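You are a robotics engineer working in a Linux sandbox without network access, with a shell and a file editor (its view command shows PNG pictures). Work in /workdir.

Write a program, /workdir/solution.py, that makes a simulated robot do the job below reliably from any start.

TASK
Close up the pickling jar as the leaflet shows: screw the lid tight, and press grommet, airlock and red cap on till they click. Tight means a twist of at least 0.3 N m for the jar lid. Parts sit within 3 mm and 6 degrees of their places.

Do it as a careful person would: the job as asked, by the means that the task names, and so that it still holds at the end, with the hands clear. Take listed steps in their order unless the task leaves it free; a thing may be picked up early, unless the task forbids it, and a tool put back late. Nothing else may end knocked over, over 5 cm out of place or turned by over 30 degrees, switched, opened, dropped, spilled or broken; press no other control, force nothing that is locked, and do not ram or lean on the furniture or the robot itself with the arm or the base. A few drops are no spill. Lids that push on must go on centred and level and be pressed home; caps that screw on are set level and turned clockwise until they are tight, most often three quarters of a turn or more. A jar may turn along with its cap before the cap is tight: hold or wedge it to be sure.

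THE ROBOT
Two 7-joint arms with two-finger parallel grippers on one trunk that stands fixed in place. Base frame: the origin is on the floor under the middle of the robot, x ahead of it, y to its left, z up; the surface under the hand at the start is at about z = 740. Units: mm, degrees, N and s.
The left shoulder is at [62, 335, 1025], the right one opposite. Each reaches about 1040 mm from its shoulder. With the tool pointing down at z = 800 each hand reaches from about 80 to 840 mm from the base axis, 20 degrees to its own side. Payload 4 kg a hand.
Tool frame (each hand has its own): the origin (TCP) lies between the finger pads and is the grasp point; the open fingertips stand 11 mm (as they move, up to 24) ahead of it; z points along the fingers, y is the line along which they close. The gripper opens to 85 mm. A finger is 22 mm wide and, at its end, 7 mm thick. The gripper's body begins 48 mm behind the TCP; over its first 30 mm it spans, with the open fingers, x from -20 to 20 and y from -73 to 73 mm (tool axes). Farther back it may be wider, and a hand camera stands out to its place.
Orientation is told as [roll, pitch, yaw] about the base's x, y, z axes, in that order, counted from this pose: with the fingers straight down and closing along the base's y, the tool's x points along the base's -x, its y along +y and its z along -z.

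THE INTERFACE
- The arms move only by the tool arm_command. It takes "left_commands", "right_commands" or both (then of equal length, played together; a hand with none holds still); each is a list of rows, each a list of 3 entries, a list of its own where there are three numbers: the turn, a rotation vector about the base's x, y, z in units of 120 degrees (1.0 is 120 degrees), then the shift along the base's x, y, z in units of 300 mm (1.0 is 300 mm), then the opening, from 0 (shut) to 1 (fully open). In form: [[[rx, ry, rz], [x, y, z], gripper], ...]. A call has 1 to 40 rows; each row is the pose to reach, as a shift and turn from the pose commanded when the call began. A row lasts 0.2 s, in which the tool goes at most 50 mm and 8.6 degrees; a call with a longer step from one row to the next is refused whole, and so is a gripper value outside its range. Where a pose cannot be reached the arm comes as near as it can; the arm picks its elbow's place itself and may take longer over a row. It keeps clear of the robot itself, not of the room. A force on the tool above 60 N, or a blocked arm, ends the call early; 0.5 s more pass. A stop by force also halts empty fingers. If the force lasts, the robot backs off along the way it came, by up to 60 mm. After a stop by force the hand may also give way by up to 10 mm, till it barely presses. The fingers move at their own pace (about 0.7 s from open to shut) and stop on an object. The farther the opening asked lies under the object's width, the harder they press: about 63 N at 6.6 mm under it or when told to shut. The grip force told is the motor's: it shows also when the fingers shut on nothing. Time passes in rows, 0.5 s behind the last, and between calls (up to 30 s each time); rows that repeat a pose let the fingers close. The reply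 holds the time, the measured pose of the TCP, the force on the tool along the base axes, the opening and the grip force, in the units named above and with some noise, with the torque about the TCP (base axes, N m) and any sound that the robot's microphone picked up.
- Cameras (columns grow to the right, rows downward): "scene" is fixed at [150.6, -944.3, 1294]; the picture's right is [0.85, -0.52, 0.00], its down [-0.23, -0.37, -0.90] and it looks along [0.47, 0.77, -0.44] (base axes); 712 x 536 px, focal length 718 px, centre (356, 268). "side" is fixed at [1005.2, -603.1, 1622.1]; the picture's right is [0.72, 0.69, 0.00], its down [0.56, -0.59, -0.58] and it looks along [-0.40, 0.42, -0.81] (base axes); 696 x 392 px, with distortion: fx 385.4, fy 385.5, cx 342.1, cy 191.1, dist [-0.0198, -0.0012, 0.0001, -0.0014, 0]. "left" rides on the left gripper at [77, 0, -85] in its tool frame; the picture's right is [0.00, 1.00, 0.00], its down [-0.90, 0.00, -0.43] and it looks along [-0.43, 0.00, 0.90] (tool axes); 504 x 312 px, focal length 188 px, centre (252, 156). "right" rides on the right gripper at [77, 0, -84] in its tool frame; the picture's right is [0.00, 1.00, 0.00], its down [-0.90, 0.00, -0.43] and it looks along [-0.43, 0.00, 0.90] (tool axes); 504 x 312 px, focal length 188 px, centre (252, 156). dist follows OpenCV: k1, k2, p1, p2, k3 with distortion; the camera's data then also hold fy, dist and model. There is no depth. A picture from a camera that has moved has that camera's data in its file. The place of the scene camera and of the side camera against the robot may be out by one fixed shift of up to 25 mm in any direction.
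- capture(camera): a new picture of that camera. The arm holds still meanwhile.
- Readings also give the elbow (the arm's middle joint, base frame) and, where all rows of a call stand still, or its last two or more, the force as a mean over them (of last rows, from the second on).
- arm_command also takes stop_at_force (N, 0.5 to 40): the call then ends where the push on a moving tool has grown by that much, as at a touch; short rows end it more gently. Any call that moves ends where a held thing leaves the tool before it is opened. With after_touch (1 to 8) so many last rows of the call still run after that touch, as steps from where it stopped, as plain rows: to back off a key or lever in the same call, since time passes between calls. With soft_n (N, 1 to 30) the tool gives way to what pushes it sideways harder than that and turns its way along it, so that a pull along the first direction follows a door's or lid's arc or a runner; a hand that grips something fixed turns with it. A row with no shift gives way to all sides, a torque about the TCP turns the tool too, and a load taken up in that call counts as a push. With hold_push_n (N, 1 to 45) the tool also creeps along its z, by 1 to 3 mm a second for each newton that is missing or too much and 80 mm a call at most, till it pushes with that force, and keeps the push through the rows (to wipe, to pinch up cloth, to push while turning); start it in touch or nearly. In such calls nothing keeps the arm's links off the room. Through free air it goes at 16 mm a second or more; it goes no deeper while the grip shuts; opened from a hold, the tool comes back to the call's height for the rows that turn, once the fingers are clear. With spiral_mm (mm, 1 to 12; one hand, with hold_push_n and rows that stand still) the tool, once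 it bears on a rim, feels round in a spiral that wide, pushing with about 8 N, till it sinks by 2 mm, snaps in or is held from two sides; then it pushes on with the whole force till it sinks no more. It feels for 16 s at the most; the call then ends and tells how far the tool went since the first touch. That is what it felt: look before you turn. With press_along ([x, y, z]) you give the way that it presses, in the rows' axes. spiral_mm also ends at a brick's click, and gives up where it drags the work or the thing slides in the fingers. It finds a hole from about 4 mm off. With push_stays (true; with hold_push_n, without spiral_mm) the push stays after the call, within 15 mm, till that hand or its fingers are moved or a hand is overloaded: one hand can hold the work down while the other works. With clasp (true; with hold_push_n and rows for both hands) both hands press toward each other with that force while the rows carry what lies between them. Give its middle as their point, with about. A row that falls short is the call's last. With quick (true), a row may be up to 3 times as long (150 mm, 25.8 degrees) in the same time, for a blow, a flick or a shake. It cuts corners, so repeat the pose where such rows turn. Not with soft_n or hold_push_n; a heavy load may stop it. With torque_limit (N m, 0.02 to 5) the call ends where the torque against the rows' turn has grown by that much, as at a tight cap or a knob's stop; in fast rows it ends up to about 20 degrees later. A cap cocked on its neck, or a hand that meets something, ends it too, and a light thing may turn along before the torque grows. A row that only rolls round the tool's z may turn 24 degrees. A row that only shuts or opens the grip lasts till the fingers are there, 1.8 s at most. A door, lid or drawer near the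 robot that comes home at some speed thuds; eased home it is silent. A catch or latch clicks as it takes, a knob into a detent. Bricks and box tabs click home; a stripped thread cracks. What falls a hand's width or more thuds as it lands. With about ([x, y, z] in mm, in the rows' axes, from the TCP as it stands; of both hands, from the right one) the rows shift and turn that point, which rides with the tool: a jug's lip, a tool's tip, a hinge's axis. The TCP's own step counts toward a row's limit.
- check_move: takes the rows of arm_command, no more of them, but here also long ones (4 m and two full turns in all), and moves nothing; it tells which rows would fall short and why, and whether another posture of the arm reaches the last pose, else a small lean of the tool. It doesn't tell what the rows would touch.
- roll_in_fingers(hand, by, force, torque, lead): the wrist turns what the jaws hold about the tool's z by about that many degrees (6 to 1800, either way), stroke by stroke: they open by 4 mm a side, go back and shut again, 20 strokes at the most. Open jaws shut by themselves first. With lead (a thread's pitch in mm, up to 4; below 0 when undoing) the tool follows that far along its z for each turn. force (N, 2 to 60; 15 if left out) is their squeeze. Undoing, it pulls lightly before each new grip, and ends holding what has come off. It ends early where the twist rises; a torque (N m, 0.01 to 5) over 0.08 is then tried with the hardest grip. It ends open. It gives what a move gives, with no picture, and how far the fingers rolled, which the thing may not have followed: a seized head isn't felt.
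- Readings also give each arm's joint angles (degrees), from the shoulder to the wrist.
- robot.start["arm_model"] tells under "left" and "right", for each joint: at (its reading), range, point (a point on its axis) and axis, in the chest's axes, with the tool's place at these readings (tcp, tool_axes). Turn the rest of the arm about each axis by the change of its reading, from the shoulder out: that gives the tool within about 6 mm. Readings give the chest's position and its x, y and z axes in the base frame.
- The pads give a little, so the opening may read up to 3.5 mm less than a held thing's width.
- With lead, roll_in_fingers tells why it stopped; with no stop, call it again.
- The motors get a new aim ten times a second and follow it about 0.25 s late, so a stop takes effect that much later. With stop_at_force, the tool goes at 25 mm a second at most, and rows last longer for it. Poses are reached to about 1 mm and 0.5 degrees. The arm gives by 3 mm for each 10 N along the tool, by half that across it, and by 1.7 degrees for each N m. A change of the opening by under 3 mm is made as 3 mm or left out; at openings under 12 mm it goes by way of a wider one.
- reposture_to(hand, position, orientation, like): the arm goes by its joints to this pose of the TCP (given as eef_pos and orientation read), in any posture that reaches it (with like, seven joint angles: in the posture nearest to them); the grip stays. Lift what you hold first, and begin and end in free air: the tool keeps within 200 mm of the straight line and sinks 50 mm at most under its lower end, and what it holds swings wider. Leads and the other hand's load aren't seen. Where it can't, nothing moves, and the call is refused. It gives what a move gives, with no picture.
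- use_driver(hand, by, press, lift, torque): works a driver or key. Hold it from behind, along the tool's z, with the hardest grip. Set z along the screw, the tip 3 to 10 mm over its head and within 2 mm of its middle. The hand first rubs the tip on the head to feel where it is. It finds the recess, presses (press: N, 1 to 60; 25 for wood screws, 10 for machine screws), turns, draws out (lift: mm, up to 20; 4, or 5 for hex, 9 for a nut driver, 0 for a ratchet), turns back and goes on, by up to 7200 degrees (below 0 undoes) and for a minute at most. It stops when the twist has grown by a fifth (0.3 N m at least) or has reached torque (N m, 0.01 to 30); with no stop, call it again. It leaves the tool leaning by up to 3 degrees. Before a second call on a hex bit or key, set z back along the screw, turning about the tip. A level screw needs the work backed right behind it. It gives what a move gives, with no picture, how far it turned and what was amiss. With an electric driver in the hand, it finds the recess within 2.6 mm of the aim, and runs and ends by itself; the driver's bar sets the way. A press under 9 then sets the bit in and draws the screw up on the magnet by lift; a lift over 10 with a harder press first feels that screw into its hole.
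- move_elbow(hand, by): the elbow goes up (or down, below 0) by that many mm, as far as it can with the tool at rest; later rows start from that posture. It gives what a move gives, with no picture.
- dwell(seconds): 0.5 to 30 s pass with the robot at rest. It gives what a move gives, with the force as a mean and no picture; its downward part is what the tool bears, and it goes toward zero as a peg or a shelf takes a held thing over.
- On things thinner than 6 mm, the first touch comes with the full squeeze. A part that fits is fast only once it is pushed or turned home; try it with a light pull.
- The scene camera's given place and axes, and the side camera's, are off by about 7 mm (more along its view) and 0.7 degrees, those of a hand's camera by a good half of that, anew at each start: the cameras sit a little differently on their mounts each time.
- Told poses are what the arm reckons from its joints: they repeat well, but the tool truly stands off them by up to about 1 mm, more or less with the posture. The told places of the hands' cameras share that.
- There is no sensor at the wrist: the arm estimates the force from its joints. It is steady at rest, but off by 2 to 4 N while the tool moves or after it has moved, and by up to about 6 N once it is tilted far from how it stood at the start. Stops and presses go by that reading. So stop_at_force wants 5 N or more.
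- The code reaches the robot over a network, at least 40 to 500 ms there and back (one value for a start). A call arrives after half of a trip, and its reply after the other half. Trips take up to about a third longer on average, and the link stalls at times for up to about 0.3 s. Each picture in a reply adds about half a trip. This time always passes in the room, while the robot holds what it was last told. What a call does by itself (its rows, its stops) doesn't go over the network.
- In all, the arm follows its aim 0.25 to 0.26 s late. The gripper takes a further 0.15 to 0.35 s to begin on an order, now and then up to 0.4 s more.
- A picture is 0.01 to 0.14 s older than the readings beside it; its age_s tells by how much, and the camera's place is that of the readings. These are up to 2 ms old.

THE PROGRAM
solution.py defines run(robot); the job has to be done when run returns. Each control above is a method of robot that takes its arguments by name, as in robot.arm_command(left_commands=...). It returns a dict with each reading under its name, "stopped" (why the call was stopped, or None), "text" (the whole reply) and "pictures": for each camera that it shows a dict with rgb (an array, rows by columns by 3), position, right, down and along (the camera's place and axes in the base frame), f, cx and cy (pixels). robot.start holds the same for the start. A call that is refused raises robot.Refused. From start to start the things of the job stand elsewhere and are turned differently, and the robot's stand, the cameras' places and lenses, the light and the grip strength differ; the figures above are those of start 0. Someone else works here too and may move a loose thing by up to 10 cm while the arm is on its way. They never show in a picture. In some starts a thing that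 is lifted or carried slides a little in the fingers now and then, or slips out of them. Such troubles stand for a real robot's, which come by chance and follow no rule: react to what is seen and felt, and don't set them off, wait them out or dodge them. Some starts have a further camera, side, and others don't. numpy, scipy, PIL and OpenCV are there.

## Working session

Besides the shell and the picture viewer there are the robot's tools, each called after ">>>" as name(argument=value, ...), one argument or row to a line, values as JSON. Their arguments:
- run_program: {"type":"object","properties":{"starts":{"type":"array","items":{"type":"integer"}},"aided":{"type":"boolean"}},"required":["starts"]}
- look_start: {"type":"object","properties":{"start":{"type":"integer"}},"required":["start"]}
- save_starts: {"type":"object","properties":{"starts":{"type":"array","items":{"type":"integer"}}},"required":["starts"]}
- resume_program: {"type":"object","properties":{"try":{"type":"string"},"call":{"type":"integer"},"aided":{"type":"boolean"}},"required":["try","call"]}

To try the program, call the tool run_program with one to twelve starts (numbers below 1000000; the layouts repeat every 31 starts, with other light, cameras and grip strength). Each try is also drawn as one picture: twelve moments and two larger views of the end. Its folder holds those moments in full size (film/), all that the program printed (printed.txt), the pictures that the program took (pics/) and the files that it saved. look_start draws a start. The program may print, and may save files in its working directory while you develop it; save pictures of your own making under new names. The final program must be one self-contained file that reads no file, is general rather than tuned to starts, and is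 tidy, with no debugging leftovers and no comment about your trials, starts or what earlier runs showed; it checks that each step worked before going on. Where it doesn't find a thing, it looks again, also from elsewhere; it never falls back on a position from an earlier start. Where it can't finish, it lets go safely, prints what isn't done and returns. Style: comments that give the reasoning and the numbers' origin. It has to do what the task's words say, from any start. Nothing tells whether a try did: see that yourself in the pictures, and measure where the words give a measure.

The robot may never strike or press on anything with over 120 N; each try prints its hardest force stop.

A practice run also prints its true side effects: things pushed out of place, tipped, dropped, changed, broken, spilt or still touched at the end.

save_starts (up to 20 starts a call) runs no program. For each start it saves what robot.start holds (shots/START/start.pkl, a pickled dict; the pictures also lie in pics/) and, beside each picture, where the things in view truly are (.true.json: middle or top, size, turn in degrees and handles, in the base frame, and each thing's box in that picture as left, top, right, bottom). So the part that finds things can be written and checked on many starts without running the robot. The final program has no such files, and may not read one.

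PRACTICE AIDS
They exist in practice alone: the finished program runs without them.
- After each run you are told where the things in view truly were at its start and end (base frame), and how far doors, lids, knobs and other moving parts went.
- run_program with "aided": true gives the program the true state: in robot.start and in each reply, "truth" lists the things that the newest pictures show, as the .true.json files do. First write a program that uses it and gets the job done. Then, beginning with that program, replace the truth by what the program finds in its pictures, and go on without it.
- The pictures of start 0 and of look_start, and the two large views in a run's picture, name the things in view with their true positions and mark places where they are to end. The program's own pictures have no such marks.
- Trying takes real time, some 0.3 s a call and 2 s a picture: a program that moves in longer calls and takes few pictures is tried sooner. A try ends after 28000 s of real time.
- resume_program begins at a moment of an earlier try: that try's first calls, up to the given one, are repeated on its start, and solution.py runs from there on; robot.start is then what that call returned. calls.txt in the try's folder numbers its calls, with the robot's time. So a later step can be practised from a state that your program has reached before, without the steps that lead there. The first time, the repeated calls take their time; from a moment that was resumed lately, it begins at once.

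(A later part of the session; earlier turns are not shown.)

```bash
cd /workdir; cat src/eye.py
```

```text
"""Close up the pickling jar in the leaflet's order: weight, gasket, lid, grommet, airlock, float cup, red cap.

Everything is found with the two hand cameras, by laying the outlines of stacked cylinders on the edges in their
pictures. One hand brings a part over the jar while the other watches from the side. The lid counts as done when
the twist is felt, a push fit when its click is heard. Units are mm, degrees and N, in the base frame.
"""
from collections import namedtuple
from contextlib import suppress
from functools import lru_cache
from itertools import cycle, product

import cv2
import numpy as np
from scipy import ndimage
from scipy.spatial.transform import Rotation


# ------------------------------------------------------------------ geometry

UP = np.array([0.0, 0.0, 1.0])


def norm(v):
    return float(np.linalg.norm(v))


def unit(v):
    return np.asarray(v, float) / max(norm(v), 1e-9)


def turn(vector):
    return Rotation.from_rotvec(np.asarray(vector, float), degrees=True).as_matrix()


def turn_between(first, second):
    return Rotation.from_matrix(second @ first.T).as_rotvec(degrees=True)


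def angle(a, b):
    return float(np.degrees(np.arccos(np.clip(unit(a) @ unit(b), -1, 1))))


def heading(v):
    return float(np.degrees(np.arctan2(v[1], v[0])))


def toward(azimuth):
    return turn(azimuth * UP)[:, 0]


def across(axis):
    """Two directions at right angles to an axis and to each other."""
    first = unit(np.cross(axis, [1, 0, 0] if abs(axis[0]) < 0.8 else [0, 1, 0]))
    return first, np.cross(axis, first)


def circle(axis, count):
    phi = np.linspace(0, 2 * np.pi, count, endpoint=False)
    return np.c_[np.cos(phi), np.sin(phi)] @ np.array(across(axis))


def outside(excess):
    """Distance from a box, negative within, given by how much a point exceeds it along each axis."""
    return np.linalg.norm(np.maximum(excess, 0), axis=-1) + np.minimum(excess.max(-1), 0)


# ------------------------------------------------------------------ the hand and its camera

FULL_OPENING = 85.0
# The camera on paper, in the tool frame; the rows are the picture's right, its down, and the line of sight.
CAMERA_PLACE = np.array([77.0, 0.0, -84.6])
CAMERA_AXES = np.array([[0, 1, 0], [-0.9026, 0, -0.4305], [-0.4305, 0, 0.9026]])


def tip_ahead(width):
    """The fingers swing on 57 mm links, so their tips stand from 11 mm (open) to 24 mm (shut) ahead of the TCP."""
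    return -32.85 + np.sqrt(57.15 ** 2 - (width / 2 - 5.9) ** 2)


def hand_pieces(width):
    """The hand as convex blocks in its tool frame, each a ring of four corners at either side in x.

    Pads and palm are as the interface gives them; links, wrist and camera are boxed in from the pictures.
    """
    y, z = width / 2, tip_ahead(width)
    finger = [(-11, 11, [(y, z), (y + 7.5, z), (y + 7.5, z - 38), (y, z - 38)]),
              (-8, 8, [(y + 6, z - 2), (y + 14, z - 14), (y + 20, z - 42), (y + 4, z - 42)]),
              (-20, 20, [(y + 1, z - 42), (y + 13, z - 35), (26, -84), (6, -76)]),
              (-14, 14, [(y + 10, z - 38), (y + 31, z - 48), (y / 2 + 52, -92), (25, -92)])]
    boxes = [(-12, 12, 20, -48, -75), (-30, 30, 34, -72, -100), (-38, 38, 38, -100, -150), (-46, 46, 46, -150, -340),
             (40, 100, 23, -72, -125), (40, 78, 46, -150, -190), (-60, -30, 20, -85, -140)]
    blocks = finger + [(a, b, [(-u, v) for u, v in ring]) for a, b, ring in finger]
    blocks += [(a, b, [(-half, front), (half, front), (half, rear), (-half, rear)])
               for a, b, half, front, rear in boxes]
    return np.array([[[(x, *corner) for corner in ring] for x in (a, b)] for a, b, ring in blocks], float)


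# ------------------------------------------------------------------ pictures

# A pixel's tone is its red against blue, magenta against green, and brightness, as logarithms and less those of
# the table's wood in the same picture, which takes out exposure and colour cast.
TONE = np.array([[0.5, 0, -0.5], [0.5, -1, 0.5], [1 / 3, 1 / 3, 1 / 3]], np.float32)
# Mean and spread of each thing's tone, as measured on it in the hand cameras' pictures.
COLOURS = {
    'wood': ((0.0, 0.0, 0.0), (0.10, 0.035, 0.35)),
    'other': ((-0.2, 0.0, 0.0), (0.5, 0.35, 1.0)),
    'pickles': ((-0.12, -0.13, -0.35), (0.10, 0.06, 0.35)),
    'neck': ((-0.29, -0.10, 0.05), (0.09, 0.045, 0.35)),
    'weight': ((-0.40, -0.15, 0.15), (0.07, 0.05, 0.3)),
    'gasket': ((0.42, 0.15, -0.2), (0.14, 0.09, 0.3)),
    'lid': ((-0.29, 0.04, 0.55), (0.055, 0.035, 0.25)),
    'grommet': ((-0.3, 0.06, -1.3), (0.10, 0.06, 0.45)),
    'airlock': ((-0.36, 0.02, 0.35), (0.12, 0.035, 0.35)),
    'cup': ((0.62, -0.65, -0.1), (0.25, 0.22, 0.35)),
    'cap': ((0.35, 0.62, -0.35), (0.22, 0.2, 0.4)),
}


def density(tone, colour, clipped):
    """How likely a tone is on a thing: Student's law, whose long tails allow for glints and shadows.

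    The light is warm, so red is the channel that clips. There it may truly be up to 40 % higher.
    """
    mean, spread = np.float32(COLOURS[colour])
    off, redder = (tone - mean) / spread, TONE[:, 0] / spread
    off[clipped] += np.outer(np.clip(-off[clipped] @ redder / (redder @ redder), 0, np.log(1.4)), redder)
    return (1 + (off ** 2).sum(-1) / 8) ** -5.5 / np.prod(spread)


class View:
    """A hand camera's picture, with the camera's pose and with what stands in its way."""

    def __init__(self, picture, hands, mount=np.zeros(6), table=740.0):
        """hands: place, axes and opening of the hand that carries the camera, then of the other."""
        self.rgb = picture['rgb'].astype(np.float32)
        self.f, self.centre = picture['f'], np.array([picture['cx'], picture['cy']]) - 0.5
        self.hands, self.tool = hands, hands[0][:2]
        self.mount(mount)
        # The middle of the table top is mostly bare, so its median tone is the wood's.
        x, y = np.meshgrid(np.arange(520, 810, 6.0), np.arange(-600, 320, 6.0))
        uv, depth = self.project(np.c_[x.ravel(), y.ravel(), np.full(x.size, table)])
        seen = self.shows(uv, depth)
        tone = np.log(self.rgb + 10) @ TONE.T
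        wood = self.sample(tone, uv[seen]) if seen.sum() > 30 else tone.reshape(-1, 3)
        self.tone = tone - np.median(wood, axis=0)
        self.maps, self.hiding = {}, []

    def mount(self, mount):
        """Place the camera with this shift and twist on its mount, and mask both hands in the picture."""
        place, axes = self.tool
        self.place = place + axes @ (CAMERA_PLACE + mount[:3])
        self.axes = CAMERA_AXES @ (axes @ turn(mount[3:])).T
        self.masked = np.zeros(self.rgb.shape[:2], np.uint8)
        for place, axes, width in self.hands:
            for piece in hand_pieces(width):
                uv, depth = self.project(place + piece.reshape(-1, 3) @ axes.T)
                if depth.min() > 8:
                    cv2.fillConvexPoly(self.masked, cv2.convexHull(np.round(uv).astype(np.int32)), 1)
        self.masked = cv2.dilate(self.masked, np.ones((3, 3), np.uint8))

    def project(self, points):
        local = (points - self.place) @ self.axes.T
        depth = local[..., 2]
        return local[..., :2] * (self.f / np.maximum(depth, 1.0))[..., None] + self.centre, depth

    def shows(self, uv, depth):
        rows, columns = self.masked.shape
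        inside = (depth > 20) & np.all((uv > 1) & (uv < [columns - 2, rows - 2]), axis=-1)
        u, v = np.moveaxis(np.where(inside[..., None], np.round(uv), 0).astype(int), -1, 0)
        return inside & (self.masked[v, u] == 0)

    @staticmethod
    def sample(image, uv):
        grid = (uv if uv.ndim == 3 else uv[:, None]).astype(np.float32)
        values = cv2.remap(image, grid, None, cv2.INTER_LINEAR, borderMode=cv2.BORDER_REPLICATE)
        return values if uv.ndim == 3 else values[:, 0]

    def likeness(self, colour):
        """For each pixel, the chance that it shows this thing rather than what usually surrounds it."""
        if colour not in self.maps:
            odds = {'other': 1, 'wood': 2, **({'pickles': 1} if colour == 'neck' else {}), colour: 1}
            chances = {name: odds[name] * density(self.tone, name, self.rgb[..., 0] > 250) for name in odds}
            self.maps[colour] = np.float32(chances[colour] / sum(chances.values()))
        return self.maps[colour]


def seek_edges(view, inside, uv, normal, reach):
    """For each outline point, the offset of the likeliest edge along its normal (px), and its merit (0 to 1).

    A good edge is steep, with the thing's colour 2 px inside it and not 2 px outside. Shadows and wood grain
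    change brightness alone, so that counts for less than hue.
    """
    steps = np.arange(-reach - 3, reach + 3.1, 0.5)
    probes = uv[:, None] + steps[None, :, None] * normal[:, None]
    colour = view.sample(view.rgb, probes) @ TONE.T * np.float32([1, 1, 0.6])
    slope = 2 * np.linalg.norm(ndimage.gaussian_filter1d(colour, 1.3, axis=1, order=1), axis=2)
    like = ndimage.uniform_filter1d(view.sample(inside, probes), 4, axis=1)
    mid = slice(6, -6)
    peak = (slope[:, mid] >= slope[:, 5:-7]) & (slope[:, mid] > slope[:, 7:-5])
    merit = peak * slope[:, mid] / (slope[:, mid] + 3) * like[:, 2:-10] * (1 - 0.8 * like[:, 11:-1])
    best = np.argmax(merit * np.exp(-0.5 * (steps[mid] / (0.8 * reach)) ** 2), axis=1)
    rows = np.arange(len(uv))
    left, top, right = (slope[rows, best + k] for k in (5, 6, 7))
    vertex = np.clip(0.25 * (left - right) / np.minimum(left - 2 * top + right, -1e-6), -0.25, 0.25)
    return steps[mid][best] + vertex, merit[rows, best]


def settle(rows, offset, merit, spread, back, reach):
    """The least-squares step that lays an outline on its edges, and the offsets that remain.

    Stray edges are heeded less in each round. A spring pulls each unknown back, the softer the wider its spread.
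    """
    stiff = 1 / np.square(spread)
    step = np.zeros(len(stiff))
    for scale in reach * np.array([2, 1, 0.5, 0.35]):
        weight = merit / (1 + ((offset - rows @ step) / scale) ** 2) ** 2
        step = np.linalg.solve(rows.T * weight @ rows + np.diag(stiff), rows.T * weight @ offset + stiff * back)
    return step, offset - rows @ step


# Straight edges of one open finger and its links that show against the table: their ends in the tool frame.
FINGER_EDGES = np.array([
    [(7.0, 42.62, 11.0), (-7.0, 42.62, 11.0)],
    [(-10.95, 42.66, 5.0), (-10.95, 42.66, -22.0)],
    [(9.75, 48.3, 9.3), (9.95, 43.9, 8.8)],
    [(10.7, 13.25, -48.55), (10.55, 8.75, -48.5)],
    [(17.2, 29.1, -49.35), (17.15, 22.65, -56.85)]])


def calibrate(views):
    """Shift and twist of a camera on its mount, from its own open fingers, and the share of edges that agree.

    The mount is off by about 4 mm and 0.4 degrees, while the fits leave only about a millimetre of play.
    """
    share = np.linspace(0, 1, 8)[:, None]
    edges = [(side, first, last) for side in (1, -1) for first, last in FINGER_EDGES * [1, side, 1]]
    points = np.vstack([first + share * (last - first) for _, first, last in edges])
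    ways = np.repeat([side * (first - last) for side, first, last in edges], len(share), axis=0)

    def outline(view):
        place, axes = view.tool
        world = place + points @ axes.T
        normals = np.cross(ways @ axes.T, world - view.place)
        flat = normals @ view.axes[:2].T
        size = np.linalg.norm(flat, axis=1)[:, None]
        uv, depth = view.project(world)
        return world, uv, flat / size, normals / size * (view.f / depth)[:, None]

    # First the shift, up to three times the usual, that puts the most wood just outside the fingers.
    grid = np.mgrid[-12:12.1:1.5, -12:12.1:1.5, -12:12.1:1.5].reshape(3, -1).T
    contrast = -(grid ** 2).sum(1) / 50
    for view in views:
        view.mount(np.zeros(6))
        world, _, normal, _ = outline(view)
        uv, _ = view.project(world - (grid @ view.tool[1].T)[:, None])
        wood = cv2.GaussianBlur(view.likeness('wood'), (0, 0), 1.0)
        contrast += (view.sample(wood, uv + 2 * normal) - view.sample(wood, uv - 2 * normal)).sum(1)
    mount = np.r_[grid[np.argmax(contrast)], 0, 0, 0]
    spread = np.array([3, 3, 3, 0.25, 0.25, 0.25]) / 0.3       # per axis, against an edge's error of 0.3 px
    for reach in (5, 4, 3, 2, 2):
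        found = []
        for view in views:
            view.mount(mount)
            world, uv, normal, gain = outline(view)
            offset, merit = seek_edges(view, 0.8 - 0.6 * view.likeness('wood'), uv, normal, reach)
            rows = -np.c_[gain @ view.tool[1], np.radians(np.cross(world - view.place, gain) @ view.tool[1])]
            inside = uv[:, 1] < len(view.rgb) - 5
            found.append((rows[inside], offset[inside], merit[inside]))
        step, left = settle(*map(np.concatenate, zip(*found)), spread, -mount, reach)
        mount += step
    return mount, float(np.mean(np.abs(left) < 0.5))


# ------------------------------------------------------------------ round things

# Each thing as cylinders (from, to, radius) along its axis from its middle, the widest first, and the mouths of
# its bores (level, radius). The axis points up in the finished jar. Sizes are measured from the outlines.
SHAPES = {
    'neck': ([(-11.5, 11.5, 29.1)], [(11.5, 25.5)]),
    'weight': ([(-8.5, -3, 24.1), (-3, 11, 7.5)], []),
    'gasket': ([(3, 5, 29.1), (-5, 3, 24)], [(5, 21.1), (-5, 21.1)]),
    'lid': ([(-17, 1.4, 33.4), (1.4, 17, 18.3)], [(17, 8.3)]),
    'grommet': ([(1.2, 8.5, 11.3), (-8.5, 1.2, 7.8)], []),
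    'airlock': ([(-15.2, 39.5, 16.2), (-39.5, -15.2, 4.2)], []),
    'cup': ([(-16.4, 16.4, 10.3)], []),
    'cap': ([(-5.5, 5, 19.9)], []),
}
# How far an edge is sought (px) in each round of a fit, from a rough guess.
WIDE = (8, 8, 6, 4, 3, 2.5, 2.5)


def half_height(name):
    return max(high for _, high, _ in SHAPES[name][0])


class Body:
    """A thing at a pose. Its support, from 0 to 1, tells how much of its outline the last fit found."""

    def __init__(self, name, centre, axis=UP, squash=np.eye(3), support=0.0):
        self.name, self.centre, self.axis = name, np.array(centre, float), unit(axis)
        self.squash, self.support = squash, support
        self.solids, self.mouths = SHAPES[name]

    def reversed(self):
        """The other way round, with its widest cylinder where it was."""
        low, high, _ = self.solids[0]
        return Body(self.name, self.centre + (low + high) * self.axis, -self.axis, self.squash)

    def squared(self):
        """Exactly on end or on its side, if within 6 degrees: that is the fit's error, and most parts lie flat."""
        tilt, axis = min(angle(self.axis, UP), angle(self.axis, -UP)), self.axis
        if not 6 < tilt < 84:
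            axis = axis * ([0, 0, 1] if tilt < 45 else [1, 1, 0])
        return Body(self.name, self.centre, axis, self.squash, self.support)

    def heights(self):
        """Levels of the lowest and the highest point."""
        rise = self.axis[2]
        levels = [self.centre[2] + z * rise + side * radius * np.sqrt(max(1 - rise ** 2, 0))
                  for *ends, radius in self.solids for z in ends for side in (1, -1)]
        return min(levels), max(levels)

    def distance(self, points):
        """How far each point lies outside the body; negative inside."""
        offset = points - self.centre
        z = offset @ self.axis
        out = np.sqrt(np.maximum((offset ** 2).sum(-1) - z ** 2, 0))
        return np.min([outside(np.stack([np.abs(z - (low + high) / 2) - (high - low) / 2, out - radius], -1))
                       for low, high, radius in self.solids], axis=0)

    def skin(self):
        """Points on the body's rims."""
        return np.vstack([self.centre + z * self.axis + radius * circle(self.axis, 12)
                          for *ends, radius in self.solids for z in ends])

    def crossed(self, eye, points, solid, margin, front=False):
        """Which rays from the eye through the points meet one of the cylinders (with front: before the point)."""
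        low, high, radius = solid
        start, way = eye - self.centre, points - eye
        z, dz = start @ self.axis, way @ self.axis
        dz = np.where(np.abs(dz) < 1e-6, 1e-6, dz)
        ends = np.sort([(low - margin - z) / dz, (high + margin - z) / dz], axis=0)
        if front:
            ends[1] = np.minimum(ends[1], 1.0)
        start, way = start - z * self.axis, way - np.outer(dz, self.axis)
        t = np.clip(-(way @ start) / np.maximum((way ** 2).sum(1), 1e-9), ends[0], ends[1])
        return (ends[0] < ends[1]) & (np.linalg.norm(start + t[:, None] * way, axis=1) < radius + margin)

    def outline(self, eye, spacing):
        """Points of the outline as seen from the eye, and the outward normals of their lines of sight."""
        height = (eye - self.centre) @ self.axis
        out = eye - self.centre - height * self.axis
        first = unit(out) if norm(out) > 1e-3 else across(self.axis)[0]
        second = np.cross(self.axis, first)
        points, normals = [], []

        def rim(z, radius):
            phi = np.linspace(0, 2 * np.pi, max(12, int(2 * np.pi * radius / spacing)), endpoint=False)
            radial = np.outer(np.cos(phi), first) + np.outer(np.sin(phi), second)
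            ring = self.centre + z * self.axis + radius * radial
            return ring, np.cross(np.cross(self.axis, radial), ring - eye), radial

        for i, (low, high, radius) in enumerate(self.solids):
            own = []
            for z, sign in ((high, 1), (low, -1)):
                # A rim belongs to the outline where either its end face or its wall faces the eye, but not both.
                ring, normal, radial = rim(z, radius)
                keep = (radial @ out > radius) != (sign * (height - z) > 0)
                outward = np.sign((normal * (radial + sign * self.axis)).sum(1))[:, None]
                own.append((ring[keep], (normal * outward)[keep]))
            if norm(out) > 1.05 * radius:
                cos = radius / norm(out)
                z = np.arange(low + 1, high - 0.5, spacing * norm(eye - self.centre) / norm(out))
                for sin in np.sqrt(1 - cos ** 2) * np.array([1, -1]):
                    radial = cos * first + sin * second
                    own.append((self.centre + np.outer(z, self.axis) + radius * radial, np.tile(radial, (len(z), 1))))
            ring, normal = map(np.vstack, zip(*own))
            keep = np.ones(len(ring), bool)
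            for other in self.solids[:i] + self.solids[i + 1:]:
                keep &= ~self.crossed(eye, ring, other, 0.3)
            points.append(ring[keep])
            normals.append(normal[keep])
        for z, radius in self.mouths:
            if np.sign(z) * (height - z) > 0.3 * norm(out):
                ring, normal, radial = rim(z, radius)
                points.append(ring)
                normals.append(-normal * np.sign((normal * radial).sum(1))[:, None])
        return np.vstack(points), np.vstack(normals)

    def edges(self, view, reach):
        """Visible outline points 2.5 px apart, the px they move per mm, and their edges' offsets and merits."""
        swell = np.linalg.inv(self.squash)
        eye = self.centre + swell @ (view.place - self.centre)
        points, normals = self.outline(eye, 2.5 * norm(self.centre - view.place) / view.f)
        points, normals = self.centre + (points - self.centre) @ self.squash, normals @ swell
        uv, depth = view.project(points)
        keep = view.shows(uv, depth)
        for other in view.hiding:
            for solid in other.solids * (other.name != self.name):
                keep &= ~other.crossed(view.place, points, solid, 2.0, front=True)
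        points, normals, uv, depth = points[keep], normals[keep], uv[keep], depth[keep]
        if len(points) < 4:
            return None
        flat = normals @ view.axes[:2].T
        size = np.maximum(np.linalg.norm(flat, axis=1), 1e-9)[:, None]
        offset, merit = seek_edges(view, view.likeness(self.name), uv, flat / size, reach)
        return points, normals / size * (view.f / depth)[:, None], offset, merit

    def fit(self, views, reaches, loose=(10.0, 20.0)):
        """Move onto the edges, sought within each reach (px) in turn; loose: the mm and degrees it may be off."""
        centre, axis = self.centre, self.axis
        spread = np.repeat([loose[0], np.radians(loose[1])], [3, 2])
        self.support = 0.0
        for reach in reaches:
            found = [edges for edges in (self.edges(view, reach) for view in views) if edges]
            if not found:
                return self
            points, gain, offset, merit = map(np.concatenate, zip(*found))
            tips = np.array(across(self.axis))
            rows = np.c_[gain, np.cross(points - self.centre, gain) @ tips.T]
            back = np.r_[centre - self.centre, tips @ np.cross(self.axis, axis)]
            step, left = settle(rows, offset, merit, spread, back, reach)
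            self.centre = self.centre + step[:3]
            self.axis = turn(np.degrees(step[3:] @ tips)) @ self.axis
        self.support = float(np.mean(merit * np.exp(-0.5 * (left / 0.7) ** 2)))
        return self
```

```bash
cd /workdir; cat ev.sh sg.sh; ls runs | tail -12; ./ev.sh 018_start2044 '.' 150 | tail -60
```

```text
#!/bin/bash
# ev.sh RUNPREFIX [regex]: key events of each run
for d in runs/$1*/; do n=${d##*start}; n=${n%/}; echo "== $d L$((n%31)) $(tail -1 $d/dbg.txt)"; grep -v '  \. ' $d/dbg.txt | grep -E "${2:-TROUBLE|Traceback|Error|untwist|put_down|lift_off|retrieve|inspect False|take False|pop|thud|crack}" | cut -c1-${3:-190}; done
#!/bin/bash
# sg.sh run from-regex to-regex [maxlines] : compact log segment
sed -n "/$2/,/$3/p" runs/$1*/dbg.txt | sed -E "s/ Tz [-0-9.]+//; s/#[0-9]+ +//; s/ q \[[^]]*\]//; s/\{'stopped': 'stopped in row ([0-9]+) \([a-z ]*\): the ([a-z]+ [a-z]+).*/STOP \1 \2/; s/ tool \[/ t[/" | grep -v "${X:-line_up}" | cut -c1-${W:-140} | head -${4:-60}
017_start199
017_start200
017_start201
018_start2031
018_start2032
018_start2034
018_start2037
018_start2039
018_start2040
018_start2042
018_start2043
018_start2044
427s #268 line_up grommet rim [699.3,-150.9,854.2] true [702.0, -152.0, 885.0] side [0.0,0.0,0.0] sup 0.00 0.12
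427s #268 refit 2 airlock [699.1,-149.4,939.1] tilt 0.2 sup 0.02 ERR [-1.9,1.6,30.1] ttilt 4 tool [-9.4,0.0,18.5] 69.5
429s #271 line_up grommet rim [699.3,-150.9,854.2] true [703.0, -152.0, 885.0] side [0.0,0.0,0.0] sup 0.00 0.16
429s #271 refit 2 airlock [701.0,-150.8,939.0] tilt 0.7 sup 0.03 ERR [-1.0,1.2,30.0] ttilt 2 tool [-9.4,0.0,18.5] 69.5
432s #274 line_up grommet rim [699.3,-150.9,854.2] true [703.0, -152.0, 885.0] side [0.0,0.0,0.0] sup 0.00 0.15
432s #274 refit 2 airlock [700.8,-151.1,938.9] tilt 0.8 sup 0.03 ERR [-1.2,0.9,29.9] ttilt 2 tool [-9.4,0.0,18.5] 69.5
436s #277 TROUBLE in set_in a move of the left hand ended early (stopped in row 2 (left hand): the arm was blocked; the commanded pose is now the meas
436s #277 -- put_down left
460s #287 located left 2 airlock [598.6,62.9,764.0] tilt 90.8 sup 0.36 ERR [-1.4,0.9,-1.0] ttilt 90 
460s #288 grasp left cost 2.9 slant 80 lean 10 twist 3 open 47.5 w 33.5
465s #290 TROUBLE in take it moved while the hand was on its way 
471s #294 located left 2 airlock [620.9,53.4,763.9] tilt 88.9 sup 0.35 ERR [20.9,-8.6,-1.1] ttilt 90 
471s #297 grasp right cost 6.2 slant 90 lean 0 twist 121 open 47.5 w 33.5
482s #299 -- untwist left
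494s #305 take True w 33.6 f 37.7 [-7.7,0.0,15.1]
507s #309 line_up grommet rim [699.3,-150.9,854.2] true [659.0, -171.0, 996.0] side [0.0,0.0,0.0] sup 0.00 0.00
507s #309 refit 2 airlock [659.2,-171.7,947.2] tilt 0.7 sup 0.19 ERR [0.2,-0.7,-24.8] ttilt 180 tool [-9.2,0.0,14.3] 89.2
510s #312 line_up grommet rim [699.3,-150.9,854.2] true [699.0, -150.0, 982.0] side [0.0,0.0,0.0] sup 0.00 0.00
510s #312 refit 2 airlock [697.9,-151.2,933.5] tilt 0.6 sup 0.15 ERR [-1.1,-1.2,-24.5] ttilt 180 tool [-9.7,0.0,13.7] 89.9
516s #315 set_in airlock gap -1.3 F [-3.3,1.6,0.1]
517s #316 HEARD thud F [-3.5,1.6,0.5]
518s #319 line_up lid rim [699.3,-150.9,854.2] true [627.0, -38.0, 777.0] side [0.0,0.0,0.0] sup 0.01 0.01
518s #319 inspect False airlock [703.2,-159.1,898.6] tilt 9.8 sup 0.11 ERR [-83.8,213.9,134.6] ttilt 90 off [3.9,-8.2,-1.1]
518s #319 -- retrieve
524s #322 line_up lid rim [699.3,-150.9,854.2] true [627.0, -38.0, 777.0] side [0.0,0.0,0.0] sup 0.00 0.01
524s #322 inspect False airlock [697.6,-150.7,895.5] tilt 10.5 sup 0.08 ERR [-89.4,222.3,131.5] ttilt 90 off [-1.8,0.2,-4.3]
524s #322 -- survey
545s #328 -- untwist right
568s #334 -- untwist left
568s #334 found neck [699.3,-150.9,841.9] tilt 0.0 sup 0.00 ERR [19.3,-83.9,2.9] ttilt 105
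568s #334 found airlock [787.1,-374.6,762.3] tilt 89.5 sup 0.44 ERR [0.1,-1.6,-1.7] ttilt 90
577s #338 located right 2 airlock [786.6,-374.1,763.3] tilt 91.0 sup 0.46 ERR [-0.4,-1.1,-0.7] ttilt 90 
577s #339 grasp right cost 6.3 slant 70 lean 20 twist -129 open 47.5 w 33.5
589s #344 take True w 34.0 f 37.4 [-9.6,0.0,18.1]
602s #349 line_up grommet rim [699.3,-150.9,854.2] true [658.0, -172.0, 925.0] side [0.0,0.0,0.0] sup 0.00 0.00
602s #349 refit 2 airlock [658.7,-172.9,948.7] tilt 0.6 sup 0.26 ERR [0.7,-0.9,-0.3] ttilt 0 tool [-10.5,0.0,17.8] 71.0
604s #352 line_up grommet rim [699.3,-150.9,854.2] true [700.0, -150.0, 910.0] side [0.0,0.0,0.0] sup 0.00 0.00
604s #352 refit 2 airlock [699.5,-150.8,933.3] tilt 0.7 sup 0.25 ERR [0.5,-0.8,-0.7] ttilt 1 tool [-10.6,0.0,17.6] 70.2
610s #355 set_in airlock gap -1.8 F [-1.7,-0.6,0.3]
611s #356 HEARD thud F [-1.3,-1.1,0.4]
613s #359 line_up lid rim [699.3,-150.9,854.2] true [627.0, -38.0, 777.0] side [0.0,0.0,0.0] sup 0.00 0.00
613s #359 inspect False airlock [703.3,-155.5,913.4] tilt 7.4 sup 0.12 ERR [5.3,-5.5,133.4] ttilt 0 off [4.0,-4.6,13.7]
613s #359 -- retrieve
618s #362 line_up lid rim [699.3,-150.9,854.2] true [627.0, -38.0, 777.0] side [0.0,0.0,0.0] sup 0.01 0.00
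618s #362 inspect False airlock [707.5,-149.7,896.2] tilt 5.7 sup 0.07 ERR [9.5,0.3,116.2] ttilt 0 off [8.2,1.2,-3.5]
618s #362 -- survey
638s #372 -- survey
664s #382 -- survey
690s #392 found neck [699.3,-150.9,841.9] tilt 0.0 sup 0.00 ERR [19.3,-83.9,2.9] ttilt 105
690s #392 found airlock [818.2,-607.3,784.5] tilt 9.7 sup 0.34 ERR [120.2,-457.3,4.5] ttilt 0
703s #394 TROUBLE in locate it is not where it was seen 
703s #394 -- retrieve
713s #398 line_up lid rim [699.3,-150.9,854.2] true [627.0, -38.0, 777.0] side [0.0,0.0,0.0] sup 0.00 0.01
713s #398 inspect False airlock [708.2,-148.6,899.3] tilt 5.3 sup 0.09 ERR [10.2,1.4,119.3] ttilt 0 off [8.9,2.3,-0.4]
713s #398 -- survey
739s #409 -- untwist left
739s #409 found neck [699.3,-150.9,841.9] tilt 0.0 sup 0.00 ERR [19.3,-83.9,2.9] ttilt 105
739s #409 found airlock [836.9,-540.8,752.8] tilt 73.9 sup 0.32 ERR [138.9,-390.8,-27.2] ttilt 0
755s #413 TROUBLE in locate it is not where it was seen 
762s #414 cpu 73
```

```bash
cd /workdir; W=170 X=zzzz ./sg.sh 018_start2044 'DROP airlock' 'TROUBLE in set_in' 90
```

```text
367s -- DROP airlock [698.9,-150.7,933.0]
369s . l 1 [687.7,-142.2,948.4] [0.3,69.4,142.9] F [-0.5,-1.4,-0.2] w 58.3 0.1 
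370s . l 1 [687.7,-142.1,948.6] [0.3,69.4,142.9] F [-0.1,-1.8,-0.3] w 33.6 37.9 
372s . l 6 [688.0,-142.5,948.6] [0.1,69.3,142.7] F [-0.9,-0.9,0.0] w 33.6 37.7 
372s line_up grommet rim [699.3,-150.9,854.2] true [700.0, -150.0, 877.0] side [0.0,0.0,0.0] sup 0.00 0.03
372s refit 2 airlock [699.1,-151.0,933.3] tilt 0.2 sup 0.02 ERR [-0.9,-0.0,31.3] ttilt 2 t[-9.4,0.0,18.5] 69.5
373s . l 2 [688.0,-142.3,948.3] [0.4,69.6,143.0] F [-1.4,-0.1,3.7] w 33.6 38.0 
374s . l 2 [688.6,-142.6,947.8] [0.1,70.1,142.7] F [-1.7,0.3,7.4] w 33.6 37.9 
376s . l 14 [689.2,-142.7,947.0] [0.0,69.9,142.6] F [0.7,-2.3,1.0] w 33.1 37.8 STOP 5 force on
376s HEARD snap F [0.7,-2.3,1.0]
378s . l 14 [688.7,-141.9,946.7] [-0.1,69.7,142.8] F [-0.3,-0.8,1.0] w 33.1 37.7 STOP 5 force on
379s . l 2 [688.3,-143.0,947.5] [-0.6,68.7,142.1] F [1.6,-1.8,-4.0] w 33.1 38.1 
382s . l 7 [652.1,-114.9,965.3] [-0.4,69.7,142.4] F [-0.7,-3.4,0.4] w 32.9 37.8 {'heard': 'pop'}
382s HEARD pop F [-0.7,-3.4,0.4]
382s line_up grommet rim [699.3,-150.9,854.2] true [673.0, -130.0, 895.0] side [0.0,0.0,0.0] sup 0.00 0.00
382s refit 2 airlock [663.4,-123.4,950.1] tilt 0.3 sup 0.03 ERR [-5.6,3.6,31.1] ttilt 10 t[-9.4,0.0,18.5] 69.5
384s . l 7 [688.1,-141.8,948.5] [0.3,69.1,143.2] F [-1.3,2.7,0.8] w 32.4 37.6 
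384s line_up grommet rim [699.3,-150.9,854.2] true [700.0, -151.0, 878.0] side [0.0,0.0,0.0] sup 0.00 0.01
384s refit 2 airlock [699.2,-150.3,933.1] tilt 0.4 sup 0.02 ERR [-0.8,0.7,31.1] ttilt 0 t[-9.4,0.0,18.5] 69.5
386s . l 2 [688.8,-142.0,948.0] [-0.2,69.8,142.3] F [-2.2,2.4,2.6] w 32.4 37.9 
387s . l 2 [688.8,-141.3,947.8] [0.3,70.0,142.9] F [-1.5,3.0,8.2] w 32.4 38.4 
389s . l 14 [690.6,-142.4,947.6] [0.5,70.9,143.2] F [1.1,-1.6,1.2] w 32.4 38.2 STOP 5 force on
390s . l 14 [690.9,-142.4,947.7] [0.9,70.7,143.5] F [0.3,-0.9,1.5] w 32.4 37.4 STOP 6 force on
392s . l 2 [689.0,-143.1,948.8] [-1.3,69.5,141.5] F [4.3,-1.7,-0.4] w 32.4 37.8 
394s . l 7 [651.9,-115.2,963.3] [1.3,69.3,143.9] F [2.6,-3.0,-1.2] w 32.4 38.0 
394s line_up grommet rim [699.3,-150.9,854.2] true [672.0, -132.0, 894.0] side [0.0,0.0,0.0] sup 0.00 0.00
394s refit 2 airlock [663.0,-123.8,948.0] tilt 0.5 sup 0.04 ERR [-6.0,5.2,31.0] ttilt 11 t[-9.4,0.0,18.5] 69.5
396s . l 7 [687.3,-140.0,953.9] [0.3,69.1,142.9] F [-1.5,2.3,5.1] w 32.4 37.8 
396s line_up grommet rim [699.3,-150.9,854.2] true [702.0, -152.0, 884.0] side [0.0,0.0,0.0] sup 0.00 0.11
396s refit 2 airlock [698.4,-148.5,938.5] tilt 0.4 sup 0.02 ERR [-1.6,2.5,30.5] ttilt 4 t[-9.4,0.0,18.5] 69.5
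398s . l 6 [689.2,-142.7,953.0] [-1.1,69.9,141.6] F [-3.1,2.1,8.7] w 32.4 37.9 
398s line_up grommet rim [699.3,-150.9,854.2] true [700.0, -151.0, 881.0] side [0.0,0.0,0.0] sup 0.00 0.04
398s refit 2 airlock [700.5,-151.2,937.8] tilt 0.6 sup 0.03 ERR [0.5,-0.2,32.8] ttilt 0 t[-9.4,0.0,18.5] 69.5
401s . l 6 [688.8,-142.0,946.1] [-0.4,69.9,142.5] F [0.6,1.0,7.5] w 32.4 38.0 {'heard': 'snap'}
401s HEARD snap F [0.6,1.0,7.5]
401s line_up grommet rim [699.3,-150.9,854.2] true [700.0, -151.0, 877.0] side [0.0,0.0,0.0] sup 0.00 0.02
401s refit 2 airlock [700.1,-150.5,930.9] tilt 0.4 sup 0.03 ERR [0.1,0.5,29.9] ttilt 0 t[-9.4,0.0,18.5] 69.5
402s . l 2 [689.1,-142.2,946.3] [-0.2,69.7,142.5] F [-0.3,1.8,8.0] w 32.4 37.6 
403s . l 2 [689.3,-142.5,946.3] [-0.1,69.6,142.9] F [-1.7,2.1,12.2] w 32.4 37.6 
405s . l 14 [689.5,-142.9,946.0] [-0.1,69.6,142.5] F [0.7,0.9,3.2] w 32.4 37.5 STOP 5 force on
406s . l 13 [689.1,-142.5,946.1] [0.2,68.8,142.9] F [2.5,0.6,1.8] w 32.4 38.4 STOP 5 force on
407s . l 2 [688.6,-143.2,946.7] [-0.2,68.9,142.3] F [2.9,1.0,-4.4] w 32.4 37.9 
409s . l 7 [651.5,-116.1,968.0] [1.0,69.6,143.7] F [0.6,-2.5,-0.6] w 32.4 38.0 {'heard': 'pop'}
409s HEARD pop F [0.6,-2.5,-0.6]
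409s line_up grommet rim [699.3,-150.9,854.2] true [673.0, -132.0, 899.0] side [0.0,0.0,0.0] sup 0.00 0.00
409s refit 2 airlock [662.7,-124.7,952.7] tilt 0.4 sup 0.03 ERR [-6.3,4.3,30.7] ttilt 12 t[-9.4,0.0,18.5] 69.5
412s . l 7 [688.9,-141.3,954.8] [0.4,69.8,143.2] F [-1.2,0.1,7.0] w 32.4 37.9 
412s line_up grommet rim [699.3,-150.9,854.2] true [707.0, -155.0, 886.0] side [0.0,0.0,0.0] sup 0.00 0.06
412s refit 2 airlock [700.2,-149.9,939.6] tilt 0.4 sup 0.03 ERR [-4.8,3.1,30.6] ttilt 8 t[-9.4,0.0,18.5] 69.5
414s . l 6 [688.8,-141.9,954.0] [-0.4,70.4,142.1] F [-3.1,2.0,12.5] w 32.4 37.7 
414s line_up grommet rim [699.3,-150.9,854.2] true [708.0, -156.0, 885.0] side [0.0,0.0,0.0] sup 0.00 0.02
414s refit 2 airlock [700.2,-150.6,938.9] tilt 0.9 sup 0.03 ERR [-4.8,3.4,29.9] ttilt 9 t[-9.4,0.0,18.5] 69.5
416s . l 6 [689.2,-142.6,946.8] [0.2,69.2,143.0] F [-2.7,3.3,8.6] w 32.4 37.9 {'heard': 'snap'}
416s HEARD snap F [-2.7,3.3,8.6]
416s line_up grommet rim [699.3,-150.9,854.2] true [700.0, -151.0, 877.0] side [0.0,0.0,0.0] sup 0.00 0.02
416s refit 2 airlock [700.3,-151.1,931.4] tilt 0.3 sup 0.03 ERR [0.3,-0.1,30.4] ttilt 1 t[-9.4,0.0,18.5] 69.5
418s . l 2 [688.3,-141.3,946.0] [0.4,69.5,143.0] F [0.0,1.8,11.1] w 32.4 37.8 
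419s . l 2 [687.7,-142.3,946.1] [-0.5,69.8,142.6] F [3.5,2.5,13.4] w 32.4 37.6 
420s . l 14 [688.3,-141.4,945.9] [0.2,70.4,143.2] F [-0.2,-1.3,1.4] w 32.4 38.0 STOP 4 force on
422s . l 13 [688.3,-141.6,945.8] [0.0,70.8,143.0] F [0.2,-1.8,-1.6] w 32.4 38.1 STOP 5 force on
423s . l 2 [687.7,-141.9,946.5] [-0.8,68.4,141.8] F [2.2,-1.3,-4.1] w 32.4 37.5 
425s . l 7 [651.8,-116.2,966.4] [0.4,69.7,143.0] F [0.4,-1.6,0.6] w 32.4 37.5 {'heard': 'pop'}
425s HEARD pop F [0.4,-1.6,0.6]
425s line_up grommet rim [699.3,-150.9,854.2] true [674.0, -132.0, 897.0] side [0.0,0.0,0.0] sup 0.00 0.00
425s refit 2 airlock [663.0,-124.8,951.2] tilt 0.3 sup 0.03 ERR [-7.0,5.2,30.2] ttilt 12 t[-9.4,0.0,18.5] 69.5
427s . l 7 [687.9,-140.8,954.3] [0.2,69.7,142.9] F [-2.5,0.7,4.3] w 32.4 37.7 
427s line_up grommet rim [699.3,-150.9,854.2] true [702.0, -152.0, 885.0] side [0.0,0.0,0.0] sup 0.00 0.12
427s refit 2 airlock [699.1,-149.4,939.1] tilt 0.2 sup 0.02 ERR [-1.9,1.6,30.1] ttilt 4 t[-9.4,0.0,18.5] 69.5
429s . l 6 [689.6,-142.2,954.1] [0.2,70.2,143.1] F [-3.3,0.5,9.1] w 32.4 38.0 
429s line_up grommet rim [699.3,-150.9,854.2] true [703.0, -152.0, 885.0] side [0.0,0.0,0.0] sup 0.00 0.16
429s refit 2 airlock [701.0,-150.8,939.0] tilt 0.7 sup 0.03 ERR [-1.0,1.2,30.0] ttilt 2 t[-9.4,0.0,18.5] 69.5
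432s . l 6 [689.4,-142.5,954.0] [-0.3,70.3,142.6] F [-1.2,-0.9,14.0] w 32.4 38.3 
432s line_up grommet rim [699.3,-150.9,854.2] true [703.0, -152.0, 885.0] side [0.0,0.0,0.0] sup 0.00 0.15
432s refit 2 airlock [700.8,-151.1,938.9] tilt 0.8 sup 0.03 ERR [-1.2,0.9,29.9] ttilt 2 t[-9.4,0.0,18.5] 69.5
434s . l 6 [690.2,-142.9,954.1] [-0.3,69.9,142.1] F [0.5,1.5,19.5] w 32.4 37.6 
435s . l 2 [689.2,-142.1,953.6] [0.7,70.6,143.3] F [1.2,2.4,28.5] w 32.4 37.8 
436s . l 2 [688.8,-142.3,953.2] [0.7,70.1,143.5] F [-3.0,-0.1,0.0] w 32.4 37.6 STOP 2 arm was
436s TROUBLE in set_in a move of the left hand ended early (stopped in row 2 (left hand): the arm was blocked; the commanded pose is now the measured one) 
```

```bash
cd /workdir; grep -l "left the tool" runs/01[3-8]*/dbg.txt | wc -l; for f in runs/01[3-8]*/dbg.txt; do grep -H -E "slipped" $f | cut -c1-140; done; echo; W=170 X=zzzz ./sg.sh 018_start2031 '===== lid' '===== grommet' 200 | grep -v '\. [lr] [0-9]* ' | cut -c1-170
```

```text
15
runs/014_start173/dbg.txt:232s #130 TROUBLE in refit it slipped out of the fingers 
runs/014_start178/dbg.txt:118s #62 TROUBLE in set_in it slipped out of the fingers 
runs/015_start164/dbg.txt:130s #61 TROUBLE in set_in it slipped out of the fingers 
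runs/015_start181/dbg.txt:110s #54 TROUBLE in refit it slipped out of the fingers 
runs/015_start181/dbg.txt:170s #84 TROUBLE in refit it slipped out of the fingers 
runs/015_start181/dbg.txt:223s #110 TROUBLE in refit it slipped out of the fingers 
runs/015_start181/dbg.txt:278s #137 TROUBLE in refit it slipped out of the fingers 
runs/016_start173/dbg.txt:74s #31 TROUBLE in refit it slipped out of the fingers 
runs/017_start190/dbg.txt:422s #190 TROUBLE in refit it slipped out of the fingers 
runs/018_start2031/dbg.txt:86s #33 TROUBLE in refit it slipped out of the fingers 
runs/018_start2031/dbg.txt:792s #376 TROUBLE in refit it slipped out of the fingers 
runs/018_start2031/dbg.txt:956s #446 TROUBLE in refit it slipped out of the fingers 
runs/018_start2032/dbg.txt:121s #56 TROUBLE in refit it slipped out of the fingers 
runs/018_start2032/dbg.txt:553s #287 TROUBLE in refit it slipped out of the fingers 
runs/018_start2034/dbg.txt:175s #85 TROUBLE in refit it slipped out of the fingers 
runs/018_start2034/dbg.txt:631s #318 TROUBLE in refit it slipped out of the fingers 
runs/018_start2037/dbg.txt:90s #38 TROUBLE in set_in it slipped out of the fingers 
runs/018_start2037/dbg.txt:362s #183 TROUBLE in refit it slipped out of the fingers 
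runs/018_start2039/dbg.txt:120s #57 TROUBLE in refit it slipped out of the fingers 
runs/018_start2039/dbg.txt:430s #229 TROUBLE in refit it slipped out of the fingers 
runs/018_start2040/dbg.txt:177s #82 TROUBLE in refit it slipped out of the fingers 
runs/018_start2043/dbg.txt:76s #33 TROUBLE in refit it slipped out of the fingers 
runs/018_start2044/dbg.txt:116s #59 TROUBLE in refit it slipped out of the fingers 
runs/018_start2044/dbg.txt:159s #85 TROUBLE in refit it slipped out of the fingers 

223s ===== lid
242s located right 2 lid [574.4,-77.0,756.5] tilt 1.9 sup 0.55 ERR [-0.6,-0.0,-0.5] ttilt 0 
242s grasp right cost 2.2 slant 10 lean 10 twist 3 open 52 w 38
256s TROUBLE in close_on the fingers closed to 0 mm without it 
264s located right 2 lid [580.8,-16.5,756.1] tilt 1.0 sup 0.56 ERR [-1.2,-0.5,-0.9] ttilt 0 
264s grasp right cost 2.2 slant 10 lean 10 twist -2 open 52 w 38
275s take True w 37.6 f 41.3 [-2.5,-0.0,28.3]
285s line_up gasket rim [697.7,-101.3,854.1] true [699.0, -101.0, 854.0] side [-1.3,-0.6,0.2] sup 0.63 0.55
285s refit 2 lid [659.6,-120.2,899.8] tilt 1.1 sup 0.53 ERR [-0.4,-0.2,-0.2] ttilt 0 t[-1.8,0.0,28.0] 10.9
288s line_up gasket rim [697.7,-101.3,854.3] true [699.0, -101.0, 854.0] side [-0.3,-0.3,0.2] sup 0.65 0.51
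288s refit 2 lid [698.2,-101.7,884.5] tilt 0.7 sup 0.57 ERR [0.2,-0.7,-0.5] ttilt 1 t[-1.5,-0.0,27.9] 11.3
294s set_in lid gap 1.7 F [-0.8,-1.1,4.5]
298s inspect True lid [698.6,-100.8,867.3] tilt 0.5 sup 0.51 ERR [-0.4,0.2,-0.7] ttilt 0 off [1.0,0.5,-0.1]
298s -- turn_lid
304s inspect True lid [700.5,-101.4,866.5] tilt 1.2 sup 0.59 ERR [1.5,-0.4,-1.5] ttilt 0 off [2.8,-0.1,-0.8]
394s tight False idle -0.17
418s tight True idle -0.16
421s inspect False lid [701.1,-101.2,858.2] tilt 1.9 sup 0.55 ERR [1.1,-1.2,-1.8] ttilt 0 off [3.4,0.1,-9.1]
421s -- turn_lid
432s -- untwist right
437s inspect False lid [700.5,-99.5,858.9] tilt 1.4 sup 0.61 ERR [0.5,0.5,-1.1] ttilt 0 off [2.8,1.8,-8.4]
500s inspect False lid [700.6,-99.6,867.0] tilt 1.6 sup 0.62 ERR [0.6,0.4,-1.0] ttilt 0 off [2.9,1.7,-0.3]
500s -- lift_off
510s grasp right cost 2.2 slant 10 lean 11 twist -5 open 52 w 38
521s take True w 37.0 f 41.7 [-2.8,0.0,28.0]
527s line_up gasket rim [699.0,-99.6,854.1] true [700.0, -99.0, 854.0] side [-1.0,-0.4,0.1] sup 0.57 0.55
527s refit 2 lid [657.8,-122.6,899.7] tilt 1.5 sup 0.55 ERR [-0.2,0.4,-0.3] ttilt 0 t[-2.8,-0.0,27.5] 11.6
531s line_up gasket rim [699.1,-99.6,854.2] true [700.0, -99.0, 854.0] side [-0.3,-0.3,0.2] sup 0.56 0.47
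531s refit 2 lid [699.0,-99.8,884.4] tilt 0.3 sup 0.60 ERR [0.0,0.2,-0.6] ttilt 2 t[-2.7,-0.0,27.3] 11.4
538s set_in lid gap 0.7 F [1.0,-3.0,3.9]
541s inspect True lid [698.8,-99.8,867.7] tilt 2.1 sup 0.51 ERR [-1.2,0.2,-0.3] ttilt 0 off [-0.3,-0.2,0.4]
541s -- turn_lid
548s inspect True lid [700.7,-100.7,866.5] tilt 1.0 sup 0.58 ERR [0.7,-0.7,-1.5] ttilt 0 off [1.5,-1.2,-0.7]
```

```bash
cd /workdir; grep -B12 -A6 "refused" runs/018_start2037/dbg.txt | sed -E "s/ Tz [-0-9.]+//" | cut -c1-190
```

```text
366s #185   . r 5 [652.7,-125.4,990.8] [-0.1,9.7,-152.3] F [0.0,0.1,-1.6] w 34.4 0.0 q [8,41,-23,60,15,71,0] 
366s #185 -- retrieve
369s #186   . r 8 [698.8,-100.2,948.7] [0.0,0.2,-159.6] F [-0.6,0.0,0.9] w 50.3 0.1 q [16,61,-18,26,15,94,-3] 
369s #188 line_up lid rim [699.0,-100.5,854.8] true [700.0, -100.0, 860.0] side [-0.9,-0.3,0.4] sup 0.74 0.57
369s #188 inspect False lid [699.0,-100.5,859.8] tilt 0.0 sup 0.74 ERR [-1.0,-0.5,-0.2] ttilt 0 off [-0.0,-0.0,-16.5]
369s #188 -- survey
373s #189   . r 11 [559.3,-240.5,985.5] [-0.1,24.7,-180.0] F [0.8,0.6,-0.4] w 50.3 0.1 q [2,16,-15,106,18,36,-27] 
377s #191   . r 11 [560.1,-460.4,985.1] [0.3,25.0,-179.8] F [-0.2,1.6,-0.9] w 50.3 0.1 q [-35,18,-20,104,-1,35,18] 
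380s #193   . r 9 [449.9,-384.6,980.3] [0.0,25.5,180.0] F [1.3,1.5,-1.3] w 50.3 0.1 q [-35,2,-24,124,-9,29,19] 
385s #194   . l 22 [560.0,-19.5,985.2] [0.2,25.0,179.9] F [-1.3,0.9,2.4] w 85.1 0.0 q [10,49,-70,80,-109,-78,97] 
388s #196   . l 11 [559.6,199.9,984.7] [-0.4,24.8,-180.0] F [-0.3,0.2,2.7] w 85.1 0.1 q [-29,42,-82,102,-112,-66,108] 
392s #198   . l 11 [450.2,384.6,980.4] [0.1,24.9,-179.9] F [-0.3,-1.2,3.2] w 85.1 0.0 q [-76,45,-106,123,-115,-62,124] 
392s #198 TROUBLE in survey the robot refused a call (it found no way there; nothing moved) 
392s #198 -- retrieve
396s #199   . r 15 [698.3,-100.5,949.1] [0.2,2.7,-159.8] F [-0.2,0.1,-0.9] w 50.3 0.0 q [15,57,-19,34,16,88,-5] 
401s #200   . l 22 [645.6,-7.0,850.1] [3.0,85.0,123.0] F [-1.2,1.6,-2.0] w 85.1 0.1 q [-33,115,-88,102,-20,-12,134] 
401s #202 line_up lid rim [699.1,-100.6,854.4] true [700.0, -100.0, 860.0] side [-0.8,-0.5,0.3] sup 0.69 0.60
401s #202 inspect False lid [699.1,-100.6,859.4] tilt 0.0 sup 0.69 ERR [-0.9,-0.6,-0.6] ttilt 0 off [-0.0,-0.0,-16.5]
401s #202 -- survey
```

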